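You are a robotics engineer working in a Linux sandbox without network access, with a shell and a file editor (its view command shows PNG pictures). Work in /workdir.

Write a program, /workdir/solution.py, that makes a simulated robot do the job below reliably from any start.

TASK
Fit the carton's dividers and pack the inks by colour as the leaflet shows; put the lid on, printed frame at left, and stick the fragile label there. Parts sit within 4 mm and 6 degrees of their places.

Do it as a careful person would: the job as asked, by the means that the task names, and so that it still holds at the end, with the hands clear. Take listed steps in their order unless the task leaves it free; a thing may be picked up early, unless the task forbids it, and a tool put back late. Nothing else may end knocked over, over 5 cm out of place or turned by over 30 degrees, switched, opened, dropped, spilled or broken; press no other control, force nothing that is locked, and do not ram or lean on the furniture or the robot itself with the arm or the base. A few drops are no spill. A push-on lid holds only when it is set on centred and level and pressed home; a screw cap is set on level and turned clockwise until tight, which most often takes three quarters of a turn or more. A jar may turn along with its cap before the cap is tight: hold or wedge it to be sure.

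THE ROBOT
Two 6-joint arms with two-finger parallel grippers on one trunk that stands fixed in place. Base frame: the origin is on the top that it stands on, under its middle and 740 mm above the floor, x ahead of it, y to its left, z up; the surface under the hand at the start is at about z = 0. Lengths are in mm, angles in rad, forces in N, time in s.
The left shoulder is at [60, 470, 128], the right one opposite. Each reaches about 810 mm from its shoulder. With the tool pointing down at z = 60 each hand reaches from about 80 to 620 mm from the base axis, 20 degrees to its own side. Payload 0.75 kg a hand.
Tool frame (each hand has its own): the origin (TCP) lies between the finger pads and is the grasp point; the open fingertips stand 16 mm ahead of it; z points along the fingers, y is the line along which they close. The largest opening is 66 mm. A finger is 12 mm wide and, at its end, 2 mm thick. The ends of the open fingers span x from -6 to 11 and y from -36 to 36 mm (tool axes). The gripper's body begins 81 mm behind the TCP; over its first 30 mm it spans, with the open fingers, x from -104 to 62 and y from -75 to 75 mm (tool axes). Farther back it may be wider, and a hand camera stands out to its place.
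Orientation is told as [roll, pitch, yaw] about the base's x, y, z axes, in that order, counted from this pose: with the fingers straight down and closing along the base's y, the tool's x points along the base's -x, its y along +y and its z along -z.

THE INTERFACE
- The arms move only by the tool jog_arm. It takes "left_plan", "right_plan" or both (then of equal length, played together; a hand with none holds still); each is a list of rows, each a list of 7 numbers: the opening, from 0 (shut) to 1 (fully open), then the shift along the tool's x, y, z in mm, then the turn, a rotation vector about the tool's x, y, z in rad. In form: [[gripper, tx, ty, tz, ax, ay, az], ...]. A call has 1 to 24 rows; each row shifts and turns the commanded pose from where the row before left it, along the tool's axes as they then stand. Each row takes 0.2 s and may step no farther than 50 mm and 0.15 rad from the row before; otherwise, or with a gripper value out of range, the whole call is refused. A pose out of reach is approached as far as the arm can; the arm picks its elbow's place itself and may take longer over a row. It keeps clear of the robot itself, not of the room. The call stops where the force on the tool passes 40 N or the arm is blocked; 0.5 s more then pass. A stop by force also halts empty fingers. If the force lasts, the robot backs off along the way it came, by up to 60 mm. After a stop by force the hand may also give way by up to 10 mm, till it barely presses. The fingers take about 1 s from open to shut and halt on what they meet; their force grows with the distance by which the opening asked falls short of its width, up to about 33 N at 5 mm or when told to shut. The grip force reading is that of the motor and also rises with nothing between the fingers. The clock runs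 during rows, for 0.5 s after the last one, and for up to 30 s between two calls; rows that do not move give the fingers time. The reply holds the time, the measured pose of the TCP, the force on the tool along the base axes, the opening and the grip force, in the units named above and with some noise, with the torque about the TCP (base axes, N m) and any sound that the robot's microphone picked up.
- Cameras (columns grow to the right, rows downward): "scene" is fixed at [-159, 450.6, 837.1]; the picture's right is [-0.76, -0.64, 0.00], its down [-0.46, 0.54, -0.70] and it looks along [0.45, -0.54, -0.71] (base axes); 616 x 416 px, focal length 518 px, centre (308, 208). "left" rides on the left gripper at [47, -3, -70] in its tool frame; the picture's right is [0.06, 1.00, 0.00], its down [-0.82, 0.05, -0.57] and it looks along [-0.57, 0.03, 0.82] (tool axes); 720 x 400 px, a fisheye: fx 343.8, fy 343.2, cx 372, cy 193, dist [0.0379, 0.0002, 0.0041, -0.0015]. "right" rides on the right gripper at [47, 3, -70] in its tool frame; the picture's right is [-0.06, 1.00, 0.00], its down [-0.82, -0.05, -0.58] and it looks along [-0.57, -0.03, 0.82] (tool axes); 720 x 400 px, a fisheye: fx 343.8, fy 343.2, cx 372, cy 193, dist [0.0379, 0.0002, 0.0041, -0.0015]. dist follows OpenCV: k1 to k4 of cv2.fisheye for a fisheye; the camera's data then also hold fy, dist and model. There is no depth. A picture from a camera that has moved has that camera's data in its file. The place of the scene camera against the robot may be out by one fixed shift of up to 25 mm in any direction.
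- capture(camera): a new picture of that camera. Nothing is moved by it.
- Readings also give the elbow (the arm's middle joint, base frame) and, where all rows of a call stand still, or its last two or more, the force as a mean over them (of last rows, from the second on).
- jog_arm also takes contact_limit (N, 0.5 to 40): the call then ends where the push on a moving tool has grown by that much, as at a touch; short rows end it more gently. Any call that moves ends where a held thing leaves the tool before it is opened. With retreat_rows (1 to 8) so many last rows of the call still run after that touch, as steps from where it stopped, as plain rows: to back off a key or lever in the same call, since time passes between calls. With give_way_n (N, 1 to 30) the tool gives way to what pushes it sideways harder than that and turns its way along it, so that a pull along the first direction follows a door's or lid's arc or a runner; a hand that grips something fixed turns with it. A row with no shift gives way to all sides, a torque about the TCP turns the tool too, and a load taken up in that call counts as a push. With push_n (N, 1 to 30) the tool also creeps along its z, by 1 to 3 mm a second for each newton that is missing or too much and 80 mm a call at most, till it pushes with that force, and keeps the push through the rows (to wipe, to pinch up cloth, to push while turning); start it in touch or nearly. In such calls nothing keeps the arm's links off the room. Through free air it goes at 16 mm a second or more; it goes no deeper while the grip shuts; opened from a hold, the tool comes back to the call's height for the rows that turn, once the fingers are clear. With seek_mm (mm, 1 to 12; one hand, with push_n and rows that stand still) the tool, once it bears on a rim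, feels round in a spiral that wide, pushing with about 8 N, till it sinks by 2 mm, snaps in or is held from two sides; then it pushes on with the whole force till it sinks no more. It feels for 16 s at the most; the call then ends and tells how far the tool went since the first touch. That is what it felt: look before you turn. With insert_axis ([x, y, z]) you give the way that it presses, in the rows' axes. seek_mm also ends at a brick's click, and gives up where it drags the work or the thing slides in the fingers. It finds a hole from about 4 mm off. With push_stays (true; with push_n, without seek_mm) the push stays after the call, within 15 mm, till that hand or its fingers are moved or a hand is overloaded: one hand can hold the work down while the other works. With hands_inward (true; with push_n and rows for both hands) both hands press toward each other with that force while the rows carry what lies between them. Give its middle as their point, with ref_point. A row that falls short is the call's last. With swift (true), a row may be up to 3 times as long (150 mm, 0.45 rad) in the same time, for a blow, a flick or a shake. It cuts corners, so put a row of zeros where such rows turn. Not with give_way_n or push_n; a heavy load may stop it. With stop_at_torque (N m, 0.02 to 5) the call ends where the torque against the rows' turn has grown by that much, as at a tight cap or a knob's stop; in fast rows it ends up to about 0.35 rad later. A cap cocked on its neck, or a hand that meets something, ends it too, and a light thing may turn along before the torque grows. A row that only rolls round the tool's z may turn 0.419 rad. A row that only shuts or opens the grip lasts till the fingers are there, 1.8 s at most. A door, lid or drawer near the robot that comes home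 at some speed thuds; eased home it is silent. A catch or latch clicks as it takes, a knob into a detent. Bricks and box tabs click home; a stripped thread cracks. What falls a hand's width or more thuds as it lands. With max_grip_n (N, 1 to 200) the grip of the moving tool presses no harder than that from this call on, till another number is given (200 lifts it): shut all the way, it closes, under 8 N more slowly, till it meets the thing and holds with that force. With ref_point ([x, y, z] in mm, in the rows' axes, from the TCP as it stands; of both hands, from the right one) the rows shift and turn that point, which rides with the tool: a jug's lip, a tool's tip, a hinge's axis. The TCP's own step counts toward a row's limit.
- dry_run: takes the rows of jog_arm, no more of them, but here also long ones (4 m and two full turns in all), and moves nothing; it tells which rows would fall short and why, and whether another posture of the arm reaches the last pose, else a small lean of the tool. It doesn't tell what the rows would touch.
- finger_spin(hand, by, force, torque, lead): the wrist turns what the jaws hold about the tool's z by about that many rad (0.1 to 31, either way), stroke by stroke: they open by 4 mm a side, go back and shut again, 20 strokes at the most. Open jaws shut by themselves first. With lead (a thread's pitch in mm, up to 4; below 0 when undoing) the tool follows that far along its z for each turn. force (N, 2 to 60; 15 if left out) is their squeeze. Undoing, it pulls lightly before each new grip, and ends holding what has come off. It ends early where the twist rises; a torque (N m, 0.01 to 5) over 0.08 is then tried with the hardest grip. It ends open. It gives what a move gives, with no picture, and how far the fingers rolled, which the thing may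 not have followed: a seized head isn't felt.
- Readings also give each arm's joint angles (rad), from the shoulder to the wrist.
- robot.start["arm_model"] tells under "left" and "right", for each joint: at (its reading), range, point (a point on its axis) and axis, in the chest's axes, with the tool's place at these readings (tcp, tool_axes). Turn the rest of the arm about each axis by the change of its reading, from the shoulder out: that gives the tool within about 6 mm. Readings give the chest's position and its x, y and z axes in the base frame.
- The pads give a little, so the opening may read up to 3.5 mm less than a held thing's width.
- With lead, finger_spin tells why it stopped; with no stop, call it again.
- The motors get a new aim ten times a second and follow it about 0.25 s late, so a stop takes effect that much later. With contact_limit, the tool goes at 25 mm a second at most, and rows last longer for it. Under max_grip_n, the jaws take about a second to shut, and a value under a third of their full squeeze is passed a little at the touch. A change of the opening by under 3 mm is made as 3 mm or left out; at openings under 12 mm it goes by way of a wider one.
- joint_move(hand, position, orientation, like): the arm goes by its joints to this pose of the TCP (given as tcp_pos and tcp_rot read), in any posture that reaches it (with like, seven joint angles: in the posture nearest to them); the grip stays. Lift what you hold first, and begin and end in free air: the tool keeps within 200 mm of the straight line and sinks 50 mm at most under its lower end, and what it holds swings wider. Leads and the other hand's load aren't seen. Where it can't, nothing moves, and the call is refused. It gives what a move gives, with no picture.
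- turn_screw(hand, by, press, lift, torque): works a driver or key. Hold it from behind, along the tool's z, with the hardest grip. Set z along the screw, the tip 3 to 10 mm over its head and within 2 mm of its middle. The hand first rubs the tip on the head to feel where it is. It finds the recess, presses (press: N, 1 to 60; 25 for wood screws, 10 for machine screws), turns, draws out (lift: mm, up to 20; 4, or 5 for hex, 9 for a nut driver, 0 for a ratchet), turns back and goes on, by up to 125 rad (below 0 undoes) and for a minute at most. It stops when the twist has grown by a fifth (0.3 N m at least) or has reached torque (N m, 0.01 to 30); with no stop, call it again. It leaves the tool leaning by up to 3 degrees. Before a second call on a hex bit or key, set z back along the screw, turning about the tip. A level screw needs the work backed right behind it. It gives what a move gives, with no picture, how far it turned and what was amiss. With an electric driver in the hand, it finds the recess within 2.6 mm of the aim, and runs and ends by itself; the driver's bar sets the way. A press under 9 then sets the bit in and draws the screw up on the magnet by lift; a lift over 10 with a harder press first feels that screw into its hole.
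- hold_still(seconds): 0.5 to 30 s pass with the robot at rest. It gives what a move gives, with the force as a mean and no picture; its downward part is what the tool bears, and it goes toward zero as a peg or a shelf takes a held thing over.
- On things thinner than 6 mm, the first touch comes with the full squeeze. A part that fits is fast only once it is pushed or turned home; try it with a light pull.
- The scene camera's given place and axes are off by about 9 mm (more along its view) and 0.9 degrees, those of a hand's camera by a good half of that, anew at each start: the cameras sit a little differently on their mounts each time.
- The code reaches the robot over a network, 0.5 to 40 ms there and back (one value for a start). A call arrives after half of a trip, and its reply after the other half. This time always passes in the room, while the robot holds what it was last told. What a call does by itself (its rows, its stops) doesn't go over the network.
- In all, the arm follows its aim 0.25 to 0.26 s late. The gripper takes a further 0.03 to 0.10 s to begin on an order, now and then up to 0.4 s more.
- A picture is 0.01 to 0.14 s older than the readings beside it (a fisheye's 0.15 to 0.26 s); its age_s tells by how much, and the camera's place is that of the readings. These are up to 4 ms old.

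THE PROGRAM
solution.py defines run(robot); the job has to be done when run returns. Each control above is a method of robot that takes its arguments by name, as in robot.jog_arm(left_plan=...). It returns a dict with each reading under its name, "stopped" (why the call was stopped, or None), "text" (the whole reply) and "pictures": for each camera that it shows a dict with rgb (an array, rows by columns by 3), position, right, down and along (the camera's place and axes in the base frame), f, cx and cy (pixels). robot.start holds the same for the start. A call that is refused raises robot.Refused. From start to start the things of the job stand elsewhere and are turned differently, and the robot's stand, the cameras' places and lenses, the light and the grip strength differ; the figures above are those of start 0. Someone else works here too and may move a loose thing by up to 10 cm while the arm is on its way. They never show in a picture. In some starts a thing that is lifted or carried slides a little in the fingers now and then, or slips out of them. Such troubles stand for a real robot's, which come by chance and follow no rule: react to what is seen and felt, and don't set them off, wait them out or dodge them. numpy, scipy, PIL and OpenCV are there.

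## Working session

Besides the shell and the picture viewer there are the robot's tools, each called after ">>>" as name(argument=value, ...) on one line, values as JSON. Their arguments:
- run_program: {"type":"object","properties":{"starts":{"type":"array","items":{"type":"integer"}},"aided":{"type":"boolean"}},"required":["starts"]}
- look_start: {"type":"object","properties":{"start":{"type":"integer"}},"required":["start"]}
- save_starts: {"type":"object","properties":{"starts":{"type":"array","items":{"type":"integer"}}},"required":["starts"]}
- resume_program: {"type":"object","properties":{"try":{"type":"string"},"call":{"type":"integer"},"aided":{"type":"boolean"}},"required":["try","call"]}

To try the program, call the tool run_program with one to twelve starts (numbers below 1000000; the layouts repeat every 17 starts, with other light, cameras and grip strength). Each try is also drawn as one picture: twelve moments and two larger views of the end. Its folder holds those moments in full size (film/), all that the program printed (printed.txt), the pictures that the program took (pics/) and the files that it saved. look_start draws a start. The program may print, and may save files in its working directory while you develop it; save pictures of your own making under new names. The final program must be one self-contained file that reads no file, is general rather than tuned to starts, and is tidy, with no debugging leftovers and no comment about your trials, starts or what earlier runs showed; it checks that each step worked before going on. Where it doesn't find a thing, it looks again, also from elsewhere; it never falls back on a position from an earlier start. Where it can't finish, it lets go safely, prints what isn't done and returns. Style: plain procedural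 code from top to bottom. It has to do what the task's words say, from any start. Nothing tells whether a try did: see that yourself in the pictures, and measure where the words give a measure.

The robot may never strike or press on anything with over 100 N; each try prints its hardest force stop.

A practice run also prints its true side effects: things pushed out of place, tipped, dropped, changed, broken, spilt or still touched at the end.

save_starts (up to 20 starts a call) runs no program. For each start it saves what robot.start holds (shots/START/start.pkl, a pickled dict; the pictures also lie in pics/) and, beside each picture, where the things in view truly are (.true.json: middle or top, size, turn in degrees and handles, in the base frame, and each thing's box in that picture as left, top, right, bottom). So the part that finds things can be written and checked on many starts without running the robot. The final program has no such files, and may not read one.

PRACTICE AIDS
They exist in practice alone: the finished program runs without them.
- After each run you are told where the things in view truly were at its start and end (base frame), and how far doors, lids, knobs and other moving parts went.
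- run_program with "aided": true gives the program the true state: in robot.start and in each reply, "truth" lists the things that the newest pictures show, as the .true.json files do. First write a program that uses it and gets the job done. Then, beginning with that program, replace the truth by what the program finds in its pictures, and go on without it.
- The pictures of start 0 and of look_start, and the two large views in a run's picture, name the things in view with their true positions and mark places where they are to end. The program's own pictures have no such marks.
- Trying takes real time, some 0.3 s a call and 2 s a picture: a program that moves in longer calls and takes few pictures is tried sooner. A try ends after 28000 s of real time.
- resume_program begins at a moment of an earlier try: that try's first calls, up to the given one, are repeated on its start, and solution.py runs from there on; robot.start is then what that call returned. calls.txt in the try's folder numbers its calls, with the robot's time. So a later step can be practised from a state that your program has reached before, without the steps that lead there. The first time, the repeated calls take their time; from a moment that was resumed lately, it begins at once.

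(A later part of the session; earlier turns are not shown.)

```bash
cd /workdir && cat src/20_see.py
```

```text
# ---------------------------------------------------------------- pictures

def project(lens, points):
    """Pixels of points given in the camera's frame (fisheye)."""
    off_axis = np.hypot(points[..., 0], points[..., 1]) + 1e-9
    angle = np.arctan2(off_axis, points[..., 2])
    scale = angle * np.polyval([*lens["dist"][::-1], 1], angle ** 2) / off_axis
    return points[..., :2] * scale[..., None] * (lens["f"], lens["fy"]) + (lens["cx"], lens["cy"])


def sample(image, pixels):
    """The picture's values at these pixels."""
    places = pixels.reshape(len(pixels), -1, 2).astype(np.float32)
    return cv2.remap(image, places, None, cv2.INTER_LINEAR).reshape(pixels.shape[:-1] + image.shape[2:])


def camera(shot):
    """The camera's true pose for a picture."""
    errors = arms[shot["hand"]]["errors"]
    return true_tool(shot["hand"], shot["q"], errors) @ mount(shot["hand"], errors)


def pixels_of(shot, points):
    return project(shot["lens"], carried(inv(camera(shot)), points))


def grid(xs, ys, z):
    return np.stack(np.broadcast_arrays(xs[:, None], ys[None, :], float(z)), -1)


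def capture(hand):
    lens = world["robot"].capture(camera=hand)["pictures"][hand]
    return {"hand": hand, "q": joints(hand), "opening": world["reply"][hand + "_opening"], "lens": lens}


def develop(shot):
    """Masks the hand's own fingers out and evens out the colours by those of the table."""
    lens, hand = shot["lens"], shot["hand"]
    rgb = np.asarray(lens["rgb"], np.float32)
    free = np.zeros(rgb.shape[:2], np.uint8)
    free[3:-3, 3:-3] = 1
    rim = np.vstack([np.linspace(a, b, 12) for a, b in zip(FINGER_RIM, FINGER_RIM[1:])])
    for side in (-1, 1):
        finger = (rim + (0, shot["opening"] / 2, 0)) * (1, side, 1)
        line = project(lens, carried(inv(mount(hand, arms[hand]["errors"])), finger))
        cv2.fillPoly(free, [np.vstack([line, (lens["cx"] + side * 900, 900)]).astype(np.int32)], 0)
    shot["free"] = cv2.erode(free, np.ones((5, 5), np.uint8)).astype(np.float32)
    spots = pixels_of(shot, grid(np.arange(100, 600, 5), np.arange(-560, 400, 5), 0))
    seen = sample(rgb, spots)[sample(shot["free"], spots) > 0.99]
    seen = seen[(seen[:, 1] > 1.04 * seen[:, 0]) & (seen[:, 1] > seen[:, 2]) & (seen[:, 1] > 50)]
    if len(seen) > 200:
        arms[hand]["gain"] = (TABLE_COLOUR / np.median(seen, 0)).astype(np.float32)
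    shot["image"] = rgb * arms[hand]["gain"]
    return shot


def likeness(shot, pixels):
    """The picture redrawn, bright where it has the colour of these pixels or a lighter shade of it."""
    colour = np.median(sample(shot["image"], pixels), 0) + 1
    change = shot["image"] - colour
    change -= np.maximum(change @ colour, 0)[..., None] * colour / (colour @ colour)
    return dict(shot, image=-norm(change, axis=2, keepdims=True) * np.ones(3, np.float32))


def has_colour(image, colour):
    hue, saturation, value = np.moveaxis(cv2.cvtColor(image, cv2.COLOR_RGB2HSV), 2, 0)
    mean_hue, hue_range, saturations, values = COLOURS[colour]
    return ((np.abs(wrapped(hue - mean_hue, 360)) <= hue_range) & (saturation >= saturations[0])
            & (saturation <= saturations[1]) & (value >= values[0]) & (value <= values[1]))


# ---------------------------------------------------------------- finding things roughly, by colour

def gaps(points, others):
    """Distance from each point to the nearest of these things."""
    nearest = np.full(points.shape[:-1], 999.0)
    for other in others:
        local = carried(inv(other["pose"]), points)
        for x, y, length, width, rounding, height in KINDS[other["kind"]]["bodies"]:
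            aside = norm(np.maximum(np.abs(local[..., :2] - (x, y)) - (length / 2, width / 2), 0), axis=-1) - rounding
            beyond = np.maximum(local[..., 2] - height, -local[..., 2] if other.get("askew") else 0)
            nearest = np.minimum(nearest, np.hypot(np.maximum(aside, 0), np.maximum(beyond, 0)))
    return nearest


def apart_from(thing):
    """All things but this one and those that go with it."""
    return [other for other in things if other is not thing and other.get("holder") is not thing]


def facing_like(place, model):
    """The pose, or the pose turned half round, whichever heads more like the model."""
    return place if np.cos(heading(place) - heading(model)) > 0 else place @ upright(0, 0, 0, np.pi)


def search(shots, thing, centre=(390, -50), reach=(340, 590)):
    """The best upright pose of a thing by the outline of its colour."""
    kind = KINDS[thing["kind"]]
    cell, foot = kind["cell"], thing["pose"][2, 3] if "pose" in thing and not thing.get("askew") else kind["foot"]
    xs, ys = (np.arange(c - r, c + r, cell) for c, r in zip(centre, reach))
    votes, count = 0, 0
    for shot in shots:
        mask = has_colour(shot["image"], thing["colour"]).astype(np.float32)
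        levels = [pixels_of(shot, grid(xs, ys, foot + z)) for z in kind["levels"]]
        seen = np.min([sample(shot["free"], level) for level in levels], 0)
        votes += seen * (2 * np.min([sample(mask, level) for level in levels], 0) - 1)
        count += seen
    untaken = gaps(grid(xs, ys, foot + kind["levels"][0]), apart_from(thing)) > 5
    votes = np.where(untaken, votes / np.maximum(count, min(len(shots), 3)), kind.get("covered", -1)).astype(np.float32)
    corners = [np.array([[-1, -1], [-1, 1], [1, 1], [1, -1]]) * (length / 2, width / 2) + (x, y)
               for x, y, length, width in kind["plan"]]
    half = int(norm(corners, axis=2).max() / cell) + 7
    best = (None, -9)
    for yaw in np.radians(np.arange(0, kind["period"], 5)):
        turned = np.round(np.dot(corners, upright(0, 0, 0, yaw)[:2, :2].T)[..., ::-1] / cell + half).astype(np.int32)
        inside, hull = np.zeros((2, 2 * half + 1, 2 * half + 1), np.float32)
        cv2.fillPoly(inside, list(turned), 1)
        cv2.fillConvexPoly(hull, cv2.convexHull(np.vstack(turned)), 1)
        ring = cv2.dilate(hull, np.ones((9, 9))) - cv2.dilate(hull, np.ones((3, 3)))
        match = cv2.filter2D(votes, -1, inside / inside.sum() - ring / ring.sum(), borderType=cv2.BORDER_CONSTANT) / 2
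        i, j = np.unravel_index(match.argmax(), match.shape)
        if match[i, j] > best[1]:
            best = (upright(xs[i], ys[j], foot, yaw), match[i, j])
    return facing_like(best[0], thing["pose"]) if "pose" in thing and kind["period"] == 180 else best[0]


def skin(thing):
    """Points all over a bottle or the lid, their outward normals, its colours, and which of these each point has."""
    if thing["kind"] == "lid":
        cube = np.array(list(np.ndindex(3, 3, 3))) - 1.0
        faces = [(0.94 * spot + 0.06 * out, out) for out in cube[norm(cube, axis=1) == 1]
                 for spot in cube[cube @ out == 1]]
        rows = [[*((spot + UP) * LID / 2), *out, 0] for spot, out in faces if norm(spot - UP) > 0.1]
        rows += [[*((spot + UP) * LID / 2 + 10 * out), *(-spot[2] * out), 2]
                 for spot, out in faces if spot[2] and not out[2]]
        rows = np.array(rows + [[x, 0, 75, *UP, 1] for x in (-26, -13, 0, 13, 26)])
        colours = ("white", "black", "tinted")
    else:
        rings = [(9, 78, 1), (11.7, 76.5, 1), (11.7, 69, 1), (11.7, 62.5, 1), (17, 47, 2), (19, 38, 1),
                 (19, 34.5, 1), (19, 30, 0), (19, 22, 0), (19, 14.5, 0), (18.5, 4, 2)]
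        rows = np.array([[radius * x, radius * y, z, *(UP if radius < 10 else (x, y, 0.4 * (z > 40))), colour]
                         for radius, z, colour in rings
                         for x, y in zip(np.cos(np.arange(12) * np.pi / 6), np.sin(np.arange(12) * np.pi / 6))])
        colours = ("pale", thing["colour"], "glass")
    return rows[:, :3], rows[:, 3:6], colours, rows[:, 6:] == np.arange(len(colours))


def colour_fits(shots, masks, thing, middles, turns):
    """How well a thing in each of these poses fits the colours of the pictures, by 1 a picture at most."""
    points, normals, _, painted = skin(thing)
    turns, total = turns.as_matrix(), 0
    spots = np.einsum("kij,nj->kni", turns, points - UP * MIDDLE) + middles[:, None]
    for shot, mask in zip(shots, masks):
        toward = np.einsum("kij,ki->kj", turns, camera(shot)[:3, 3] - middles)
        facing = np.clip(toward @ normals.T / norm(toward, axis=1)[:, None], 0, 0.5)
        matching = np.einsum("kn,knc,nc->kc", facing, sample(mask, pixels_of(shot, spots)), painted)
        total += np.prod(matching / (facing @ painted + 0.3), 1)
    lowest = spots[..., 2].min(1)
    solid = [other for other in apart_from(thing) if other["kind"] not in ("label", "bottle")]
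    return total * ((gaps(middles, solid) > 8) & (lowest > -3) & (lowest < 90) & (middles[:, 0] < FAR_EDGE + 15))


def colour_masks(shot, thing):
    """Where a picture shows each of a thing's colours, leaving out the other things of its colour."""
    masks = np.dstack([has_colour(shot["image"], colour) for colour in skin(thing)[2]]) * shot["free"][..., None]
    for other in apart_from(thing):
        if other.get("colour") == thing["colour"]:
            corners = [(x * (length / 2 + rounding), y * (width / 2 + rounding), z * height)
                       for x in (-1, 1) for y in (-1, 1) for z in (0, 1)
                       for _, _, length, width, rounding, height in KINDS[other["kind"]]["bodies"]]
            pixels = pixels_of(shot, carried(other["pose"], corners))
            cv2.fillConvexPoly(masks, cv2.convexHull(pixels.astype(np.int32)), 0)
    return masks


def search_askew(shots, thing, spread):
    """The pose, at any tilt, in which a bottle or the lid fits the pictures best, and that fit. Many poses are tried,
    near where it was and flat on the table farther off. The best ones are varied by less and less."""
    masks, last = [colour_masks(shot, thing) for shot in shots], middle_of(thing)[:2]
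    is_lid, chance = thing["kind"] == "lid", np.random.default_rng(0)
    tilt, heights = (0, (MIDDLE, 130)) if is_lid else (np.pi / 2, (19, 22))
    flat = Rotation.from_rotvec(chance.uniform(0, 2 * np.pi, (24000, 1)) * UP) * Rotation.from_rotvec((0, tilt, 0))
    turns = Rotation.concatenate([Rotation.random(12000, chance), flat])
    middles = np.r_[np.c_[chance.normal(last, 50, (12000, 2)), chance.uniform(10, 120, 12000)],
                    np.c_[chance.normal(last, spread, (24000, 2)), chance.uniform(*heights, 24000)]]
    for scale in 0.72 ** np.arange(10):
        blurred = [cv2.GaussianBlur(mask, (0, 0), 1.5 + 4 * scale) for mask in masks]
        fits = np.concatenate([colour_fits(shots, blurred, thing, middles[k:k + 3000], turns[k:k + 3000])
                               for k in range(0, len(middles), 3000)])
        best = np.argsort(-fits)[:int(10 + 150 * scale)]
        found = pose(middles[best[0]], turns[best[0]].as_rotvec()) @ pose(-UP * MIDDLE), fits[best[0]]
        parents, sway = np.resize(best, 3000), scale * (np.arange(3000) >= len(best))[:, None]
        middles = middles[parents] + sway * chance.normal(0, 9, (3000, 3))
        turns = Rotation.from_rotvec(sway * chance.normal(0, 0.15 if is_lid else 0.35, (3000, 3))) * turns[parents]
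    return found


def middle_of(thing, share=0.6):
    """The point on a thing's axis at that share of its height."""
    return carried(thing["pose"], UP * KINDS[thing["kind"]]["bodies"][-1][5] * share)


def is_over(point, thing, margin=0):
    """Whether a point lies over a thing's outline, or within a margin of it."""
    half = np.divide(KINDS[thing["kind"]]["plan"][0][2:], 2)
    return np.all(np.abs(carried(inv(thing["pose"]), point)[:2]) < half + margin)


# ---------------------------------------------------------------- finding things exactly, by their edges

def edge(start, end, outward, contrast, pitch=4.0):
    """Points along an edge, a row each: place, direction, outward side, and the colour mix that falls across it."""
    length = norm(np.subtract(end, start))
    places = np.linspace(start, end, max(2, int(length / pitch)) + 2)[1:-1]
    return np.c_[places, np.tile(np.r_[np.subtract(end, start) / length, outward, contrast], (len(places), 1))]


def box_edges(eye, size, contrast, top_contrast=None, foot=0.0, bottom=True, pitch=4.0):
    """Silhouette of a box seen from eye, with the near edges of its top if these show."""
    low = np.array([[1, 1, 0], [-1, 1, 0], [-1, -1, 0], [1, -1, 0]]) * np.divide(size, 2) + UP * foot
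    high, normals = low + UP * size[2], np.array([[0, 1, 0], [-1, 0, 0], [0, -1, 0], [1, 0, 0]])
    facing = np.sum((eye - high) * normals, 1) / norm(eye - high, axis=1)
    found = []
    for a in range(-1, 3):
        if facing[a] <= 0:
            found.append(edge(high[a], high[a + 1], normals[a], contrast, pitch))
        elif bottom:
            found.append(edge(low[a], low[a + 1], normals[a] - UP, contrast, pitch))
        if facing[a] > 0.15 and top_contrast is not None:
            found.append(edge(high[a], high[a + 1], normals[a], top_contrast, pitch))
        if facing[a] * facing[a - 1] < 0 and size[2] > 10:
            found.append(edge(low[a], high[a], normals[a] + normals[a - 1], contrast, pitch))
    return np.vstack(found)


def cap_edges(eye, ink):
    """The silhouette of a bottle's cap: its two sides, and the far part of its top's rim."""
    toward, grazing = np.arctan2(eye[1], eye[0]), np.arccos(min(1, CAP_RADIUS / np.hypot(*eye[:2])))
    angles = toward + np.r_[grazing, -grazing, np.linspace(1.45, 2 * np.pi - 1.45, 18)]
    sides, rim = np.split(np.c_[np.cos(angles), np.sin(angles), 0 * angles], [2])
    return ([edge(out * CAP_RADIUS + 61 * UP, out * CAP_RADIUS + 78 * UP, out, ink, 2.5) for out in sides]
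            + [np.c_[rim * CAP_RADIUS + 78 * UP, np.cross(UP, rim), rim, np.tile(ink + 0.3 * BRIGHT, (len(rim), 1))]])


def divider_edges(eye, length):
    """A divider's edges, without its slots and the part that stands in the rack."""
    edges = box_edges(eye, (length, 3, 46), BRIGHT, BRIGHT, bottom=False, pitch=3.0)
    in_slot = (length > 100) & (np.abs(wrapped(edges[:, 0], PITCH)) < 6) & (np.abs(edges[:, 0]) < 60)
    ends = edges[:, 5] != 0
    edges[ends, 9:] = CARD
    return edges[~in_slot & ~(ends & (edges[:, 2] < 15))]


def outline(thing, eye):
    """The edges of a thing that show from eye, all in the thing's own frame."""
    kind = thing["kind"]
    if kind == "fingers":
        found = []
        for side in (-1, 1):
            a, b, c, d = (FINGER + (0, thing["opening"] / 2, 0)) * (1, side, 1)
            found += [edge(a, b, (1, 0, 0), -BRIGHT, 2), edge(b, c, (0, -side, 0), -BRIGHT, 1),
                      edge(c, d, (0, -side, 0), -BRIGHT, 2)]
    elif kind == "carton":
        found = [box_edges(eye, CARTON, CARD, BRIGHT)]
        found += [edge((-85, s * 43.5, 55), (85, s * 43.5, 55), (0, -s, 0), BRIGHT) for s in (-1, 1)]
    elif kind == "rack":
        found = [divider_edges(eye - (0, y, 0), length) + np.eye(12)[1] * y for _, y, length, _ in KINDS[kind]["plan"]]
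    elif "gripped at" in thing:
        edges = box_edges(eye, (*KINDS[kind]["plan"][0][2:], 46), BRIGHT, pitch=3.0)
        found = [edges[(np.abs(edges[:, 0] - thing["gripped at"]) > 14) | (edges[:, 2] < 20)]]
    elif "divider" in kind:
        found = [divider_edges(eye, KINDS[kind]["plan"][0][2])]
    elif kind == "bottle":
        found = cap_edges(eye, INK[thing["colour"]])
    elif kind == "lid":
        found = [box_edges(eye, LID, WHITE, BRIGHT), box_edges(eye, (64, 10, 7.5), -BRIGHT, foot=67.5, pitch=2.0)]
    else:
        found = [box_edges(1000 * UP, LABEL, INK["red"], pitch=2.0)]
    return np.vstack(found)


def edge_pixels(shot, thing, seen_as):
    """The thing's edge points that can be seen, with their pixels and outward normals in the picture."""
    edges = outline(thing, inv(seen_as)[:3, 3])
    pixels, along, out = (project(shot["lens"], carried(seen_as, edges[:, :3] + 0.1 * step))
                          for step in (0, edges[:, 3:6], edges[:, 6:9]))
    normals = (along - pixels)[:, ::-1] * (1, -1)
    normals *= (np.sign(np.sum(normals * (out - pixels), 1)) / (norm(normals, axis=1) + 1e-12))[:, None]
    shows = (sample(shot["free"], pixels) > 0.99) & (norm(along - pixels, axis=1) > 0.012)
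    return edges[shows], pixels[shows], normals[shows], shows.mean()


def edge_offsets(shot, edges, pixels, normals, span):
    """How far along its normal the picture's edge lies from each point, and whether there is one."""
    steps = np.arange(-span - 1, span + 1.1, 0.5)
    line = pixels[:, None] + steps[:, None] * normals[:, None]
    across = (normals[:, ::-1] * (1, -1))[:, None]
    colours = sum(sample(shot["image"], line + k * across) for k in (-1.5, 0, 1.5)) / 3
    profile = np.einsum("nsc,nc->ns", colours, edges[:, 9:])
    fall = (profile[:, :-2] - profile[:, 2:]) * (sample(shot["free"], line[:, 1:-1]) > 0.99)
    before, here, after, steps = fall[:, :-2], fall[:, 1:-1], fall[:, 2:], steps[2:-2]
    merit = (here >= before) * (here > after) * np.sqrt(np.maximum(here, 0)) * np.exp(-0.5 * (steps / span) ** 2)
    pick = np.arange(len(edges)), merit.argmax(1)
    between = 0.25 * (before - after)[pick] / np.minimum((before - 2 * here + after)[pick], -1e-6)
    return steps[pick[1]] + between, (merit[pick] > 0) & (here[pick] > 4)


def sight(shot, thing, guess, spread, depth=0.0):
    """Fits a thing's edges in a picture, from a guess of its pose in the camera's frame that is good to
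    spread (mm and rad in its own axes) and to the share depth of its distance. None if it is not there."""
    doubt = np.c_[np.diag(spread), depth * np.r_[inv(guess)[:3, 3], 0, 0, 0]]
    seen_as, chance = guess, np.random.default_rng(0)
    for blur, scale in ((4, 1), (3, 0.5), (2, 0.25), (1.2, 0.1)):
        edges, _, normals, _ = edge_pixels(shot, thing, seen_as)
        if len(edges) < 12:
            return None
        edges, normals = edges[::len(edges) // 100 + 1], normals[::len(edges) // 100 + 1]
        trials = np.vstack([np.zeros(6), scale * chance.normal(size=(500, 7)) @ doubt.T])
        points = edges[:, :3] + trials[:, None, :3] + np.cross(trials[:, None, 3:], edges[:, :3])
        pixels, image = project(shot["lens"], carried(seen_as, points)), cv2.GaussianBlur(shot["image"], (0, 0), blur)
        change = sample(image, pixels - blur * normals) - sample(image, pixels + blur * normals)
        fall = np.einsum("knc,nc->kn", change, edges[:, 9:])
        merit = np.sum(np.tanh(fall / 30) * (sample(shot["free"], pixels) > 0.99), 1)
        seen_as = seen_as @ pose(*np.split(trials[merit.argmax()], 2))
    prior = block_diag(inv(doubt @ doubt.T), 1 / 0.4 ** 2)
    for span in (6, 4, 3, 2, 2):
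        edges, pixels, normals, share = edge_pixels(shot, thing, seen_as)
        if len(edges) < 12:
            return None
        offsets, found = edge_offsets(shot, edges, pixels, normals, span)
        nudged = [carried(seen_as @ pose(*np.split(step, 2)), edges[:, :3]) for step in 1e-4 * np.eye(6)]
        slopes = [np.sum((project(shot["lens"], points) - pixels) * normals, 1) for points in nudged]
        slopes = np.c_[np.transpose(slopes) / 1e-4, np.ones(len(edges))]
        so_far, step = np.r_[twist(inv(guess) @ seen_as), 0], np.zeros(7)
        for _ in range(4):
            weighted = slopes.T * found / (1 + (3 * (offsets - slopes @ step) / span) ** 2) ** 2
            step = np.linalg.solve(weighted @ slopes + prior, weighted @ offsets - prior @ so_far)
        seen_as = seen_as @ pose(step[:3], step[3:6])
    fit = np.mean(found & (np.abs(offsets - slopes @ step) < 1))
    covariance = inv(weighted @ slopes + np.diag([1e-4] * 3 + [1] * 3 + [prior[6, 6]]))[:6, :6]
    return {"shot": shot, "thing": thing, "seen_as": seen_as, "covariance": covariance, "fit": fit, "share": share}
```

```bash
cd /workdir && cat src/50_do.py
```

```text
# ---------------------------------------------------------------- taking and putting

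def is_still_there(hand, thing):
    """Checks, just before a grip, that the thing has not been moved since it was looked at."""
    shot = watch(OTHER[hand], thing["pose"][:3, 3], 220) if thing["kind"] == "label" else develop(capture(hand))
    keep("hover", shot, thing)
    sighting = sight_at(shot, thing, thing["pose"], 2)
    log("      hover", thing["name"], sighting and ("%.2f %.2f" % (sighting["fit"], sighting["share"]), twist(inv(thing["pose"]) @ standing([sighting], thing["pose"]))[[0, 1, 5]] * (1, 1, 57)))
    if not sighting or sighting["fit"] <= 0.55:
        return False
    return distance(standing([sighting], thing["pose"]), thing["pose"]) < 6


def close_on(plan, check):
    """Brings the open fingers round the thing, with or without a last check, and shuts them.
    Tells whether they hold it."""
    hand, thing, kind = plan["hand"], plan["thing"], KINDS[plan["thing"]["kind"]]
    target = thing["pose"] @ plan["turn from"] @ plan["grip"]
    ready, arms[hand]["opening"] = target @ pose((0, 0, -33)), gape(thing)
    height = kind["carry"] if thing["kind"] == "label" else 130
    if not travel(hand, ready, height) or (check and not is_still_there(hand, thing)):
        return False
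    approach(hand, ready, target)
    miss = twist(inv(target) @ tool_now(hand))
    if np.all(np.abs(miss[:3]) < (4, 5, 5)):
        width = set_fingers(hand, 0, max_grip_n=33 if thing.get("askew") else kind["squeeze"])
        log("take", thing["name"], hand, "mark %.0f lean %.1f" % (plan["mark"], np.arccos(-plan["grip"][2, 2])), width, miss[:3])
        if 0.4 * kind["width"] - 0.3 < width < kind["width"] + 2.5:
            plan.update(held=inv(plan["putting grip"] @ pose((miss[0], 0, miss[2]), (0, miss[4], 0))), width=width)
            return True
        set_fingers(hand, gape(thing))
    log("NOTE miss", miss)
    slide(hand, ready)
    return False


def take(thing, goal):
    """Grips a thing so that it can be brought to a goal, and lifts it. Gives the plan, with the thing's pose
    in the tool frame."""
    for _ in range(8):
        plan, before, askew = choose(thing, goal), thing["pose"], thing.get("askew")
        if "hand" not in plan and askew:
            break
        if "hand" not in plan:
            move(thing, stopover(thing, goal))
            continue
        hand, target = plan["hand"], before @ plan["turn from"] @ plan["grip"]
        if not askew:
            look_at(hand, thing, SIDE[hand] * 1.2 if thing["kind"] == "label" else heading(target) + np.pi)
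            if thing.get("askew"):
                raise Slipped(hand)
        if distance(thing["pose"], before) > 10:
            log("MOVED", thing["name"], before[:2, 3], thing["pose"][:2, 3])
            continue
        if close_on(plan, not askew):
            plan["from"], arms[hand]["holds"] = thing["pose"], plan
            thing.update(holder=None, askew=False)
            slide(hand, raised(tool_now(hand), KINDS[thing["kind"]]["rise"]), 8)
            return plan
        log("RETAKE", thing["name"])
        thing.setdefault("failed", []).append(target)
        if askew:
            raise Slipped(hand)
    raise Stuck("could not grip the " + thing["name"])


def bring(plan, way, goal):
    """Carries the held thing to where its way into a goal begins. Tells whether it got there."""
    return travel(plan["hand"], way_in(way, goal)[0] @ inv(plan["held"]), KINDS[plan["thing"]["kind"]]["carry"])


def line_up(hand, start, end, tolerance):
    """Comes down from one pose to another, and over again while the tool ends beside it by more than a tolerance
    that grows from try to try. Tells whether the way is free."""
    for again in range(6):
        if again:
            slide(hand, start)
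        free = approach(hand, start, end)
        log("      e0", (tool_now(hand) - end)[:3, 3])
        if not free or norm((tool_now(hand) - end)[:2, 3]) < tolerance + 0.2 * again:
            break
    return free


def lower(plan, way, goal):
    """Lowers the held thing into its goal, till it is pressed down there or rests on something else, and gives the
    height at which it stays. A bottle has play in its cell, so past the rim it is lined up again, and set down
    lightly."""
    hand = plan["hand"]
    tools = [place @ inv(plan["held"]) for place in way_in(way, goal) + [raised(goal, -1 if way is INTO_CELL else -7)]]
    free = approach(hand, *tools[:2]) if way is SET_DOWN else line_up(hand, *tools[:2], 1.7)
    for start, end in zip(tools[1:-1], tools[2:-1]):
        free = free and approach(hand, start, end, 0)
    if free and way is INTO_CELL:
        line_up(hand, *tools[-2:], 1.1)
    elif free:
        approach(hand, *tools[-2:], 0)
    height = (tool_now(hand) @ plan["held"] - goal)[2, 3]
    log("   lower", "end", (tool_now(hand) @ plan["held"] - goal)[:2, 3], "height %.1f" % height)
    ease(hand)
    log("      eased", (tool_now(hand) @ plan["held"] - goal)[:3, 3])
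    return height


def let_go(hand):
    """Opens the fingers a little and lifts them clear."""
    kind, arms[hand]["holds"] = arms[hand]["holds"]["thing"]["kind"], None
    set_fingers(hand, KINDS[kind]["width"] + 10)
    slide(hand, raised(tool_now(hand), 28))


def put_down(plan, place, turn):
    """Stands the held thing at a place outside the carton, and lets go of it."""
    for sidestep in SIDESTEPS[2:]:
        goal = pose((*sidestep, 0)) @ place @ turn
        if not bring(plan, SET_DOWN, goal):
            raise Stuck("could not put the " + plan["thing"]["name"] + " down")
        if lower(plan, SET_DOWN, goal) < (10 if "divider" in plan["thing"]["kind"] else 25):
            break
    let_go(plan["hand"])
    put_at(plan["thing"], place)


def recover(hand, thing):
    """Finds a thing that has slipped out of a hand or has got away from it."""
    plan, arms[hand]["holds"] = arms[hand]["holds"], None
    log("SLIPPED", thing["name"], plan and ((tool_now(hand) @ plan["held"])[:3, 3], plan["from"][:3, 3]))
    if plan and thing["kind"] != "label":
        lost_at = tool_now(hand) @ plan["held"]
        put_at(thing, upright(*lost_at[:2, 3], KINDS[thing["kind"]]["foot"], heading(lost_at)))
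        world["knocked"] = True
    if thing["kind"] in ("bottle", "lid"):
        find_fallen(thing)
    else:
        look_at(hand, thing, least=0.75)


def move(thing, goal):
    """Stands a thing elsewhere on the table."""
    for _ in range(5):
        try:
            plan = take(thing, goal)
            put_down(plan, goal, plan["turn to"])
        except Slipped as slip:
            recover(slip.args[0], thing)
            continue
        look_at(plan["hand"], thing)
        probe(plan, "done")
        if norm((thing["pose"] - goal)[:2, 3]) < 30 and not thing["askew"]:
            return
    raise Stuck("could not move the " + thing["name"])


def stand_up(thing):
    """Stands a fallen thing on its foot again, at a place nearby that has room for a leaning hand."""
    places = (free_places(thing, 40) or free_places(thing, 10))[:160:7]
    if not places:
        raise Stuck("no room to stand the " + thing["name"] + " up")
    move(thing, max(places, key=lambda place: choose(thing, place)["mark"]))


# ---------------------------------------------------------------- fitting things in

def measure_held(plan, shot, eye):
    """Finds how a divider or the lid sits in the fingers, where a knock may have turned it. Eye is the tool's pose
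    in the camera's frame."""
    thing, best = plan["thing"], None
    if "divider" in thing["kind"]:
        face = grid(np.linspace(-30, 30, 12), np.linspace(12, 30, 4), 0)[..., [0, 2, 1]].reshape(-1, 3)
        shot = likeness(shot, project(shot["lens"], carried(eye @ plan["held"], face)))
        thing = {**thing, "gripped at": inv(plan["held"])[0, 3]}
    for turn in (0, 0.18, -0.18, 0.36, -0.36):
        if quality(best) < 0.65:
            guess = eye @ pose(PAD, (0, turn, 0)) @ pose(-PAD) @ plan["held"]
            best = max(best, sight(shot, thing, guess, (3, 1, 5, 0.01, 0.08, 0.01)), key=quality)
    log("      in hand %.2f" % quality(best), best and twist(inv(eye @ plan["held"]) @ best["seen_as"]) * (1, 1, 1, 57, 57, 57))
    if quality(best) > 0.5:
        plan["held"] = inv(eye) @ best["seen_as"]


def measure_label(plan, shot, eye):
    """Finds how the label sits in the fingers. On its way it stands out flat, in the plane of the pads."""
    grip, corner = plan["grip"], carried(plan["grip"], PAD)
    level = gripping(corner, np.arctan2(grip[1, 2], grip[0, 2]), np.pi / 2, np.sign(grip[2, 1]) * np.pi / 2)
    sighting = sight(shot, plan["thing"], eye @ inv(level), (5, 5, 3, 0.05, 0.05, 0.08))
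    if quality(sighting) < 0.4:
        raise Slipped(plan["hand"])
    off = level @ inv(eye) @ sighting["seen_as"]
    shift = (plan["putting grip"] @ inv(level))[:3, :3] @ (carried(off, corner) - corner)
    log("      in hand %.2f" % quality(sighting), shift, np.degrees(heading(off)), "azimuth", np.arctan2(grip[1, 2], grip[0, 2]))
    plan["held"] = inv(plan["putting grip"]) @ upright(*corner + shift, heading(off)) @ pose(-corner)


def observe(plan, base, attempt):
    """Lets the free hand look at the held thing over its base, and notes where the two truly are.
    Tells whether the base is still about where it was."""
    hand, kind, before = plan["hand"], plan["thing"]["kind"], base["pose"]
    shot = watch(OTHER[hand], carried(before, UP * 60), 290, attempt)
    keep("watch", shot, base, plan)
    if not refresh(shot, base, 0.45):
        look_at(OTHER[hand], base)
        return False
    seen, shifted = base["pose"], distance(base["pose"], before)
    put_at(base, seen @ plan.setdefault("bias", inv(seen) @ before if shifted < 4 else np.eye(4)))
    if shifted < 12 and kind != "bottle":
        eye = inv(camera(shot)) @ seen @ inv(base["pose"]) @ tool_now(hand)
        probe(plan, "before")
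        (measure_label if kind == "label" else measure_held)(plan, shot, eye)
    return shifted < 12


def hover(plan, base, seat):
    """Holds the thing over its seat, wherever the base has got to. Tells whether the hand can go on from there."""
    def goal():
        return base["pose"] @ seat @ plan["turn to"]

    def reaches():
        return putting_comfort(plan["hand"], plan["thing"], goal(), inv(plan["held"])) > -125

    for attempt in range(4):
        if not (reaches() and bring(plan, KINDS[plan["thing"]["kind"]]["way_in"], goal())):
            break
        if observe(plan, base, attempt):
            return reaches()
        log("MOVED", base["name"], base["pose"][:2, 3])
    return False


def insert(plan, seat):
    """Lowers the held thing into its seat in the carton, trying again where it comes down on a rim.
    A bottle may have swung in the fingers then, so it is soon given up to be gripped anew."""
    carton, is_bottle = world["carton"], plan["thing"]["kind"] == "bottle"
    for sidestep in SIDESTEPS[:2] if is_bottle else SIDESTEPS:
        if not hover(plan, carton, seat):
            break
        probe(plan, "over")
        goal = pose((*sidestep, 0)) @ carton["pose"] @ seat @ plan["turn to"]
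        if lower(plan, KINDS[plan["thing"]["kind"]]["way_in"], goal) < (15 if is_bottle else 9):
            return True
        log("BLOCKED", plan["thing"]["name"])
        probe(plan, "blocked")
        slide(plan["hand"], raised(tool_now(plan["hand"]), 25), 8)
    return False


def is_seated(hand, thing, base, within=4, degrees=6):
    """Whether the thing is seen within so many mm and degrees of its seat; in doubt the hand looks from other sides.
    It can't lie below its seat, nor can a divider shift along its length. A cap is too small to tell its height."""
    top, yaw = UP * KINDS[thing["kind"]]["bodies"][-1][5], heading(tool_now(hand)) + np.pi
    spread = (0.1 if "divider" in thing["kind"] else 2, 2, 0.5 if thing["kind"] == "bottle" else 5, 0.03, 0.03, 0.02)
    for turn in (0, 1.2, -1.2):
        shot = look_at(hand, base, yaw + turn)
        keep("seated", shot, thing)
        expected = inv(camera(shot)) @ thing["pose"]
        sighting = sight(shot, thing, expected, spread)
        log("      seated %.2f" % quality(sighting), sighting and twist(inv(expected) @ sighting["seen_as"]) * (1, 1, 1, 57, 57, 57), sighting and carried(inv(expected) @ sighting["seen_as"], top) - top)
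        if quality(sighting) > 0.55 and thing["holder"]:
            off = inv(expected) @ sighting["seen_as"]
            x, y, z = carried(off, top) - top
            if max(np.hypot(x, y), z) < within and norm(twist(off)[3:]) < np.radians(degrees):
                return True
        log("NOTE doubt", thing["name"])
    return False


def fit_in(thing, seat):
    """Brings a thing to its seat in the carton, and checks that it sits there. Gives up a bottle that has fallen."""
    carton = world["carton"]
    for within in (3.1, 3.4, 3.7, 4, 4, 4, 4):
        if thing["kind"] == "bottle" and (thing.get("askew") or world.get("knocked")):
            return False
        if thing.get("askew"):
            stand_up(thing)
            find_fallen(thing)
        try:
            hand = choose(thing, carton["pose"] @ seat).get("hand", "left")
            if carton["seen by"] != hand:
                look_at(hand, carton)
            plan = take(thing, carton["pose"] @ seat)
            if not insert(plan, seat):
                log("NOTE put back", thing["name"])
                put_down(plan, plan["from"], plan["turn from"])
                continue
        except Slipped as slip:
            recover(slip.args[0], thing)
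            continue
        let_go(plan["hand"])
        thing.update(holder=carton, seat=seat @ plan["turn to"])
        put_at(carton, carton["pose"])
        seated = is_seated(plan["hand"], thing, thing if thing["kind"] == "lid" else carton, within)
        probe(plan, "done")
        if seated:
            return True
        log("UNSEATED", thing["name"])
    raise Stuck("could not fit the " + thing["name"])


def square_dividers():
    """A falling bottle can turn a short divider in its slot. Shutting the fingers on it sets it square again."""
    for short in [thing for thing in things if thing["kind"] == "short divider"]:
        plan = choose(short, short["pose"])
        for _ in range(3):
            if "hand" not in plan or is_seated(plan["hand"], short, world["carton"], degrees=3.5):
                break
            log("NOTE square")
            if close_on(plan, False):
                arms[plan["hand"]]["holds"] = plan
                let_go(plan["hand"])
    truth_dump(short)


def pack_inks():
    """Fills the cells as the leaflet shows. A bottle that has fallen over on the table waits till the others have made
    room round it; one that has fallen on the carton is taken off at once."""
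    bottles = [thing for thing in things if thing["kind"] == "bottle"]
    seats = [(colour, upright(x, y, FLOOR)) for x, y, colour in CELLS]
    for _ in range(40):
        ready = [(i, k) for i, (colour, _) in enumerate(seats) for k, bottle in enumerate(bottles)
                 if bottle["colour"] == colour and not bottle.get("askew")]
        on_top = [bottle for bottle in bottles if is_over(middle_of(bottle), world["carton"], 22)]
        if on_top:
            stand_up(on_top[0])
        elif world.pop("knocked", False):
            square_dividers()
        elif not ready:
            find_fallen(bottles[0])
            stand_up(bottles[0])
        elif fit_in(bottles[ready[0][1]], seats[ready[0][0]][1]):
            del seats[ready[0][0]], bottles[ready[0][1]]
        if not seats:
            return
    raise Stuck("could not pack the " + bottles[0]["name"])
```

```bash
cd /workdir && cat src/40_plan.py src/90_run.py src/95_dev.py
```

```text
# ---------------------------------------------------------------- choosing grips, places and viewpoints

def comfort(hand, tool, opening, others, via=None):
    """How well a tool pose, reached by way of another, suits: the room round the hand, less marks for strain.
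    Below -50 if it won't do."""
    above = readings_for(hand, raised(tool, 10) if via is None else via)
    q, top = readings_for(hand, tool, above), readings_for(hand, lifted(hand, tool, 175))
    if not (within_limits(q) and within_limits(above) and within_limits(top)) or abs(q[5] - above[5]) > np.pi:
        return -1000
    centres, radii = hand_balls(tool, opening)
    room = min(np.min(gaps(centres, others) - radii), np.min(centres[:, 2] - radii))
    cramped = max(0, 6 - np.min(gaps(centres, [GUARD]) - radii))
    beyond = np.max(centres[:, 0] + radii - 0.4 * centres[:, 2] - FAR_EDGE)
    strain = 30 * max(0, 0.9 - above[2]) + 15 * max(0, 0.45 - abs(q[4])) + 0.3 * abs(q[5]) + 2 * abs(q[3])
    return min(room, 12) - 100 * (room < 0) - np.clip(beyond / 4, 0, 12) - 2.5 * cramped - strain


def gripping(point, yaw, lean, roll=0.0):
    """Tool pose with the middle of the pads at that point."""
    return pointing(point, yaw, lean) @ pose(turn=(0, 0, roll)) @ pose(-PAD)


def grips(thing):
    """The ways to handle a thing: tool poses in its own frame for taking and for putting it, and a mark for
    awkwardness. The label is pinched by a free corner, and laid with its far part touching down first.
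    A lid at the end of the reach may be taken with the fingers leaning across its handle."""
    kind, both = thing["kind"], (0, np.pi)
    if kind == "label":
        return [(gripping((-13 * side, -27, 0), side * (yaw - np.pi / 2) + np.pi / 2, lean, roll),
                 gripping((-10 * side, -28, 12), side * (yaw + 0.016 - np.pi / 2) + np.pi / 2, 1.15, roll),
                 4 * yaw + 40 * (1.4 - lean))
                for side in (1, -1) for yaw in (0.3, 0.55, 0.8, 1.05) for lean in (1.4, 1.22)
                for roll in (-np.pi / 2, np.pi / 2)]
    if kind == "bottle" and thing.get("askew"):
        return [(gripping((0, 0, 68), 0, lean * way),) * 2 + (10 * abs(lean - 0.87),)
                for way in (1, -1) for lean in (0.1, 0.45, 0.8, 1.05, 1.3, 1.57, 1.95)]
    if kind == "bottle":
        ways = [((0, 0, 68), 0, lean) for lean in (-0.4, 0, 0.2, 0.4, 0.6)]
    elif kind == "long divider":
        ways = [((0, 0, 37), 0, lean) for lean in (0.3, 0.6)]
    elif kind == "short divider":
        ways = [((x, 0, 38), 0, lean) for x in (-21, 21) for lean in (0, 0.3, 0.6)]
    elif kind == "lid":
        ways = [((x, 0, 68), yaw, lean) for x in (0, -16, 16) for yaw in both for lean in (0, 0.25, 0.5, 0.75)]
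    else:
        ways = [((0, y, 45), yaw, lean) for y in (-45, 45) for yaw in both for lean in (0, 0.3, 0.6)]
    found = [(gripping(*way), gripping(*way), 8 * abs(way[2]) + abs(way[0][0]) / 4) for way in ways]
    if kind == "lid":
        found += [(gripping((0, 0, 68), yaw + roll, 0.17, roll), gripping((0, 0, 68), yaw, 0), 30)
                  for yaw in both for roll in (-np.pi / 2, np.pi / 2)]
    return found


def alike(kind):
    """The turns after which a thing looks the same."""
    count = 18 if kind == "bottle" else 2 if "divider" in kind else 1
    return [upright(0, 0, 0, 2 * np.pi * k / count) for k in range(count)]


def way_in(way, goal):
    """The poses by which a thing comes to its goal."""
    return [raised(goal @ pose((x, 0, 0), (0, -tilt, 0)), z) for x, z, tilt in way]


def putting_comfort(hand, thing, goal, grip):
    """How well a grip suits for putting a thing at a goal. For a bottle, a wrist bent back is marked down."""
    kind, tool = KINDS[thing["kind"]], raised(goal @ grip, 5 if thing["kind"] == "label" else 0)
    via = way_in(kind["way_in"], goal)[0] @ grip
    bent_back = thing["kind"] == "bottle" and readings_for(hand, tool)[4] < 0
    return comfort(hand, tool, kind["width"] + 10, apart_from(thing), via) - 6 * bent_back


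def choose(thing, goal):
    """The best hand and grip for bringing a thing to a goal, and which way round to count it at both ends.
    Grips like those that have failed on it are marked down. For a fallen thing the fingers may brush its neighbours."""
    kind, best = KINDS[thing["kind"]], {"mark": -116 if thing.get("askew") else -50}
    others, turns = [other for other in things if other is not thing], alike(thing["kind"])
    for hand in SIDE:
        for grip, putting_grip, awkward in grips(thing):
            tools = [thing["pose"] @ turn @ grip for turn in turns]
            taking = [comfort(hand, tool, gape(thing), others, raised(tool, kind["rise"]))
                      - 6 * sum(distance(tool, failed) < 25 for failed in thing.get("failed", [])) for tool in tools]
            if max(taking) + 12 < best["mark"]:
                continue
            putting = [putting_comfort(hand, thing, goal @ turn, putting_grip) for turn in turns]
            mark = max(taking) + max(putting) - awkward
            if mark > best["mark"]:
                best = {"mark": mark, "thing": thing, "hand": hand, "grip": grip, "putting grip": putting_grip,
                        "turn from": turns[np.argmax(taking)], "turn to": turns[np.argmax(putting)]}
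    return best


def gape(thing):
    """How wide the fingers open to take a thing."""
    return KINDS[thing["kind"]]["width"] + (16 if thing["kind"] == "label" else 24)


def room_for(thing, place, others):
    """How far from the others a thing would stand at a place."""
    _, _, length, width, rounding, _ = KINDS[thing["kind"]]["bodies"][0]
    foot = grid(np.linspace(-0.5, 0.5, 9) * length, np.linspace(-0.5, 0.5, 5) * width, 0)
    return gaps(carried(place, foot), others).min() - rounding


def carton_goal():
    """Where to pack the carton: on the mat, its print toward the robot, clear of things, in easy reach of both
    arms, and where it leaves the way to the label open once its lid is on."""
    carton, lid, (mat_x, mat_y) = world["carton"], world["lid"], world["mat"]["pose"][:2, 3]
    places = [upright(mat_x + x, mat_y + y, 3, -np.pi / 2) for x in (-35, -20, -5, 10) for y in range(-80, 81, 10)]
    marks = [min(room_for(carton, place, apart_from(carton)), 25) - norm(place[:2, 3] - EASY_REACH) / 8
             for place in places]
    everything = list(things)
    for k, place in enumerate(places):
        closed = dict(lid, pose=raised(place, LID_SEAT))
        things[:] = [things[0], world["rack"], world["label"], world["feeder"]]
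        marks[k] += max(choose(lid, closed["pose"])["mark"], -10) / 3
        things.append(closed)
        marks[k] += choose(world["label"], label_goal(closed))["mark"]
    things[:] = everything
    return places[np.argmax(marks)]


def label_goal(lid):
    return lid["pose"] @ upright(FRAME_X, 0, LID[2])


def free_places(thing, room):
    """The poses on the table in which a thing would have that much room all round, the nearest first."""
    others = apart_from(thing) + [world["mat"], GUARD]
    places = [upright(x, y, 0, yaw) for x in range(140, 441, 30) for y in range(-460, 221, 30)
              for yaw in np.arange(8) * np.pi / 4]
    return sorted((place for place in places if room_for(thing, place, others) > room),
                  key=lambda place: distance(place, thing["pose"]))


def stopover(thing, goal):
    """A free place on the table to which a thing can be brought, and from there on to its goal."""
    best = (-50, None)
    for place in free_places(thing, 12):
        start, thing["pose"] = thing["pose"], place
        onward = choose(thing, goal)["mark"]
        thing["pose"] = start
        if onward > best[0]:
            best = max(best, (min(onward, choose(thing, place)["mark"]), place), key=lambda pair: pair[0])
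        if best[0] > 8:
            break
    if best[1] is None:
        raise Stuck("no grip reaches the " + thing["name"])
    return best[1]


def viewpoint(hand, point, reach, yaw, lean):
    """The tool pose from which the camera sees a point between the open fingers, that far away."""
    ahead = carried(mount(hand, arms[hand]["errors"]), reach * np.array([0, -0.1, 1]))
    return pointing(point, yaw, lean) @ pose(-ahead)


def views(hand, point, nearest, yaw):
    """Takes pictures of a point, as many as are asked for: from close by, then from farther off and other sides."""
    arms[hand]["opening"] = FULL_OPENING
    for reach, side in ((nearest, 0), (290, 0), (290, 1.6), (330, -1.6), (330, np.pi)):
        ways = [(turn, lean) for turn in np.radians(np.arange(-180, 180, 20)) for lean in (0, 0.25, 0.5)]
        tools = [viewpoint(hand, point, reach, yaw + side + turn, lean) for turn, lean in ways]
        marks = [comfort(hand, tool, FULL_OPENING, things) - 5 * abs(turn) - 14 * lean
                 for tool, (turn, lean) in zip(tools, ways)]
        if max(marks) > -50 and travel(hand, tools[np.argmax(marks)]):
            yield develop(capture(hand))


def find_standing(shots, thing, *area):
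    """Whether several pictures show a thing upright on the table, the mat or the carton's floor. Notes where."""
    place = search(shots, thing, *area)
    place[2, 3] = FLOOR * sum(is_over(place[:3, 3], world[base]) for base in ("mat", "carton"))
    seen = good_sightings(shots, thing, place)
    log("NOTE standing", thing["name"], len(seen), len(shots), place[:3, 3])
    if len(seen) > 2:
        place = standing(seen, place)
        thing.update(pose=print_round(place, seen) if thing["kind"] == "lid" else place, askew=False)
    return len(seen) > 2


def find_fallen(thing):
    """Finds a bottle or the lid however it has come to lie. Pictures round its last place, or else of the whole
    table, give a guess; pictures round that guess settle it. Gives the last picture."""
    thing["holder"], wide = None, False
    for _ in range(6):
        last, hand = middle_of(thing), "left" if thing["pose"][1, 3] > 60 else "right"
        shots = [develop(shot) for shot in take_pictures(0)] if wide else list(views(hand, last, 220, SIDE[hand] * 0.9))
        for shot in shots: keep("fallen", shot, thing)
        if not shots:
            break
        if find_standing(shots, thing) if wide else find_standing(shots, thing, last[:2], (230, 230)):
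            truth_dump(thing)
            return shots[-1]
        place, fit = search_askew(shots, thing, 250 if wide else 100)
        log("NOTE askew", thing["name"], len(shots), "fit %.2f" % fit, carried(place, UP * 39), "tilt %.0f yaw %.0f" % (np.degrees(np.arccos(place[2, 2])), np.degrees(np.arctan2(place[1, 2], place[0, 2]))))
        truth_dump(thing)
        fit /= 1.6 if thing["kind"] == "lid" else 1
        if fit > 0.2:
            thing.update(pose=facing_like(place, thing["pose"]), askew=True)
        settled = not wide and norm(middle_of(thing) - last) < 60
        if settled and fit > 1:
            return shots[-1]
        wide = settled
    raise Stuck("lost sight of the " + thing["name"])


def look_at(hand, thing, yaw=None, least=0.62):
    """Finds a thing anew, and gives the picture."""
    yaw, thing["seen by"] = heading(tool_now(hand)) + np.pi if yaw is None else yaw, hand
    for shot in views(hand, middle_of(thing, 0.8), KINDS[thing["kind"]]["view"], yaw):
        keep("look", shot, thing)
        if refresh(shot, thing, least):
            return shot
    if thing["kind"] not in ("bottle", "lid"):
        raise Stuck("lost sight of the " + thing["name"])
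    return find_fallen(thing)


def watch(hand, point, reach, attempt=0):
    """Takes a picture, from the side, of what the other hand does at that point; each attempt from another angle."""
    yaws = np.roll((1.0, 1.2, 1.4, 1.7, 2.0, 0.6), 3 * (attempt % 2))
    posts = [viewpoint(hand, point, reach, SIDE[hand] * yaw, lean) for yaw in yaws for lean in (0.5, 0.35)]
    marks = [comfort(hand, post, FULL_OPENING, things) + min(0, hand_gap(post, tool_now(OTHER[hand])) - 40) - k
             for k, post in enumerate(posts)]
    arms[hand]["opening"] = FULL_OPENING
    if max(marks) > -50 and distance(tool_now(hand), posts[np.argmax(marks)]) > 15:
        travel(hand, posts[np.argmax(marks)], make_way=False)
    return develop(capture(hand))


# ---------------------------------------------------------------- the job

def survey():
    """Finds all things of the job, from other places if one is missing."""
    for shift in (0, 20, -20):
        shots = take_pictures(shift)
        dump("survey", shots)
        try:
            return read_table(shots)
        except Stuck as trouble:
            print("Looking again;", trouble)
    raise Stuck("the things of the job were not all found")


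def pack(undone):
    """Does the job step by step, and strikes each step off the list."""
    survey()
    log("survey", world["dbg"])
    checkpoint("survey")
    carton, lid = world["carton"], world["lid"]
    move(carton, carton_goal())
    long, *shorts = [thing for thing in things if "divider" in thing["kind"]]
    fit_in(long, upright(0, 0, FLOOR))
    for short, x in zip(shorts, (PITCH, 0, -PITCH)):
        fit_in(short, upright(x, 0, FLOOR, np.pi / 2))
    undone.remove("dividers")
    checkpoint("dividers")
    pack_inks()
    undone.remove("inks")
    checkpoint("bottles")
    truth_dump()
    fit_in(lid, upright(0, 0, LID_SEAT))
    things[:] = apart_from(carton) + [lid]
    undone.remove("lid")
    checkpoint("lid")
    stick_label()
    undone.remove("label")


def clear_away(robot):
    """Puts back whatever a hand still holds, and takes both hands out of the way."""
    for hand in sorted(SIDE, key=lambda hand: not arms[hand]["holds"]):
        try:
            plan = arms[hand]["holds"]
            if plan:
                put_down(plan, plan["from"], plan["turn from"])
            park(hand)
        except (Stuck, Slipped, robot.Refused):
            print("The", hand, "hand could not be cleared away.")


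def run(robot):
    dev_start(robot)
    world.update(robot=robot, reply=robot.start)
    for hand in SIDE:
        arms[hand] = {"errors": np.zeros(18), "gain": np.float32(1), "opening": FULL_OPENING, "holds": None,
                      "at": np.zeros(6), "way": np.zeros(6)}
        take_bearings(hand)
    undone = ["dividers", "inks", "lid", "label"]
    try:
        clear_away(robot)
        pack(undone)
    except Exception as trouble:  # Whatever stops the job, the hands are to let go safely.
        print("Not done:", ", ".join(undone), "-", trouble)
        log("STUCK", repr(trouble), __import__("traceback").format_exc()[-600:])
    clear_away(robot)
    truth_dump()


# ---- DEV ONLY
import pickle, signal, time, copy
def dev_start(robot):
    signal.alarm(9000)
    np.set_printoptions(precision=1, suppress=True, linewidth=200)
    world["calls"] = 0
def log(*a):
    if "reply" in world and "robot" in world:
        with open("log.txt", "a") as f:
            print("%5.0f" % world["reply"].get("clock", 0), *a, file=f)
def checkpoint(name):
    log("CHECK", name)
    pickle.dump(({k: v for k, v in world.items() if k not in ("robot", "reply")}, arms, things), open("state_%s.pkl" % name, "wb"))
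NAMES = {"carton": "shallow carton", "lid": "carton lid", "label": "fragile label"}
def dump(name, data):
    data = {"shots": [dict(s, pic=s["lens"]) for s in data], "truth": world["robot"].start.get("truth")}
    pickle.dump(data, open("data.pkl", "wb"))
def keep(tag, shot, thing, plan=None):
    world["calls"] += 1
    pickle.dump(dict(shot={k: v for k, v in shot.items() if k not in ("image", "free")}, tag=tag, arms=arms, things=things, thing=thing, plan=plan,
                     tool=plan and tool_now(plan["hand"]), clock=world["reply"]["clock"]), open("k%03d_%s.pkl" % (world["calls"], tag), "wb"))
def truth_now():
    if not world["robot"].start.get("truth"):
        return []
    if world.get("tclock") != world["reply"]["clock"]:
        world["truth"], world["tclock"] = world["robot"].capture(camera="scene").get("truth") or [], world["reply"]["clock"]
    return world["truth"]
def truth_dump(thing=None):
    T = truth_now()
    C = [t for t in T if t["name"] == "shallow carton"]
    if thing:
        U = [t for t in T if t["name"].startswith(NAMES.get(thing["kind"], thing["name"])) and (thing["kind"] != "bottle" or t["tilt"] > 3 or norm(t["centre"] - middle_of(thing)) < 40)]
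        off = C[0]["centre"] - carried(world["carton"]["pose"], UP * 27.5) if C else 0
        return log("   TRUE", [(t["centre"] - off, round(t["yaw"] - (C[0]["yaw"] + 90 if C and "div" in t["name"] else 0)), t["tilt"]) for t in U])
    for t in T:
        if any(k in t["name"] for k in ("ink b", "divider", "carton", "label")):
            log("T", t["name"], t["centre"], t["yaw"], t["tilt"])
def probe(plan, tag):
    T = truth_now()
    if not T:
        return
    thing, hand = plan["thing"], plan["hand"]
    est = thing["pose"] if tag == "done" else tool_now(hand) @ plan["held"]
    name = NAMES.get(thing["kind"], thing["name"])
    U = [t for t in T if t["name"].startswith(name)]
    C = [t for t in T if t["name"] == "shallow carton"]
    if not U:
        return log("   ", tag, "not in view")
    u = min(U, key=lambda t: norm(carried(est, UP * t["size"][2] / 2) - t["centre"]))
    d = u["centre"] - carried(est, UP * u["size"][2] / 2)
    c = C[0]["centre"] - carried(world["carton"]["pose"], UP * 27.5) if C else np.zeros(3)
    log("   ", tag, "true-est", d - c, "yaw %.0f" % (0 if "ink" in name else wrapped(u["yaw"] - np.degrees(heading(est)), 180)), "tilt", u["tilt"], "| carton", c)

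real_run = globals().get("run")
def run(robot):
    import traceback
    try:
        real_run(robot)
    except Exception as e:
        log("STUCK crash", repr(e)[:200]); log(traceback.format_exc()); print("CRASH", repr(e)[:80])
```

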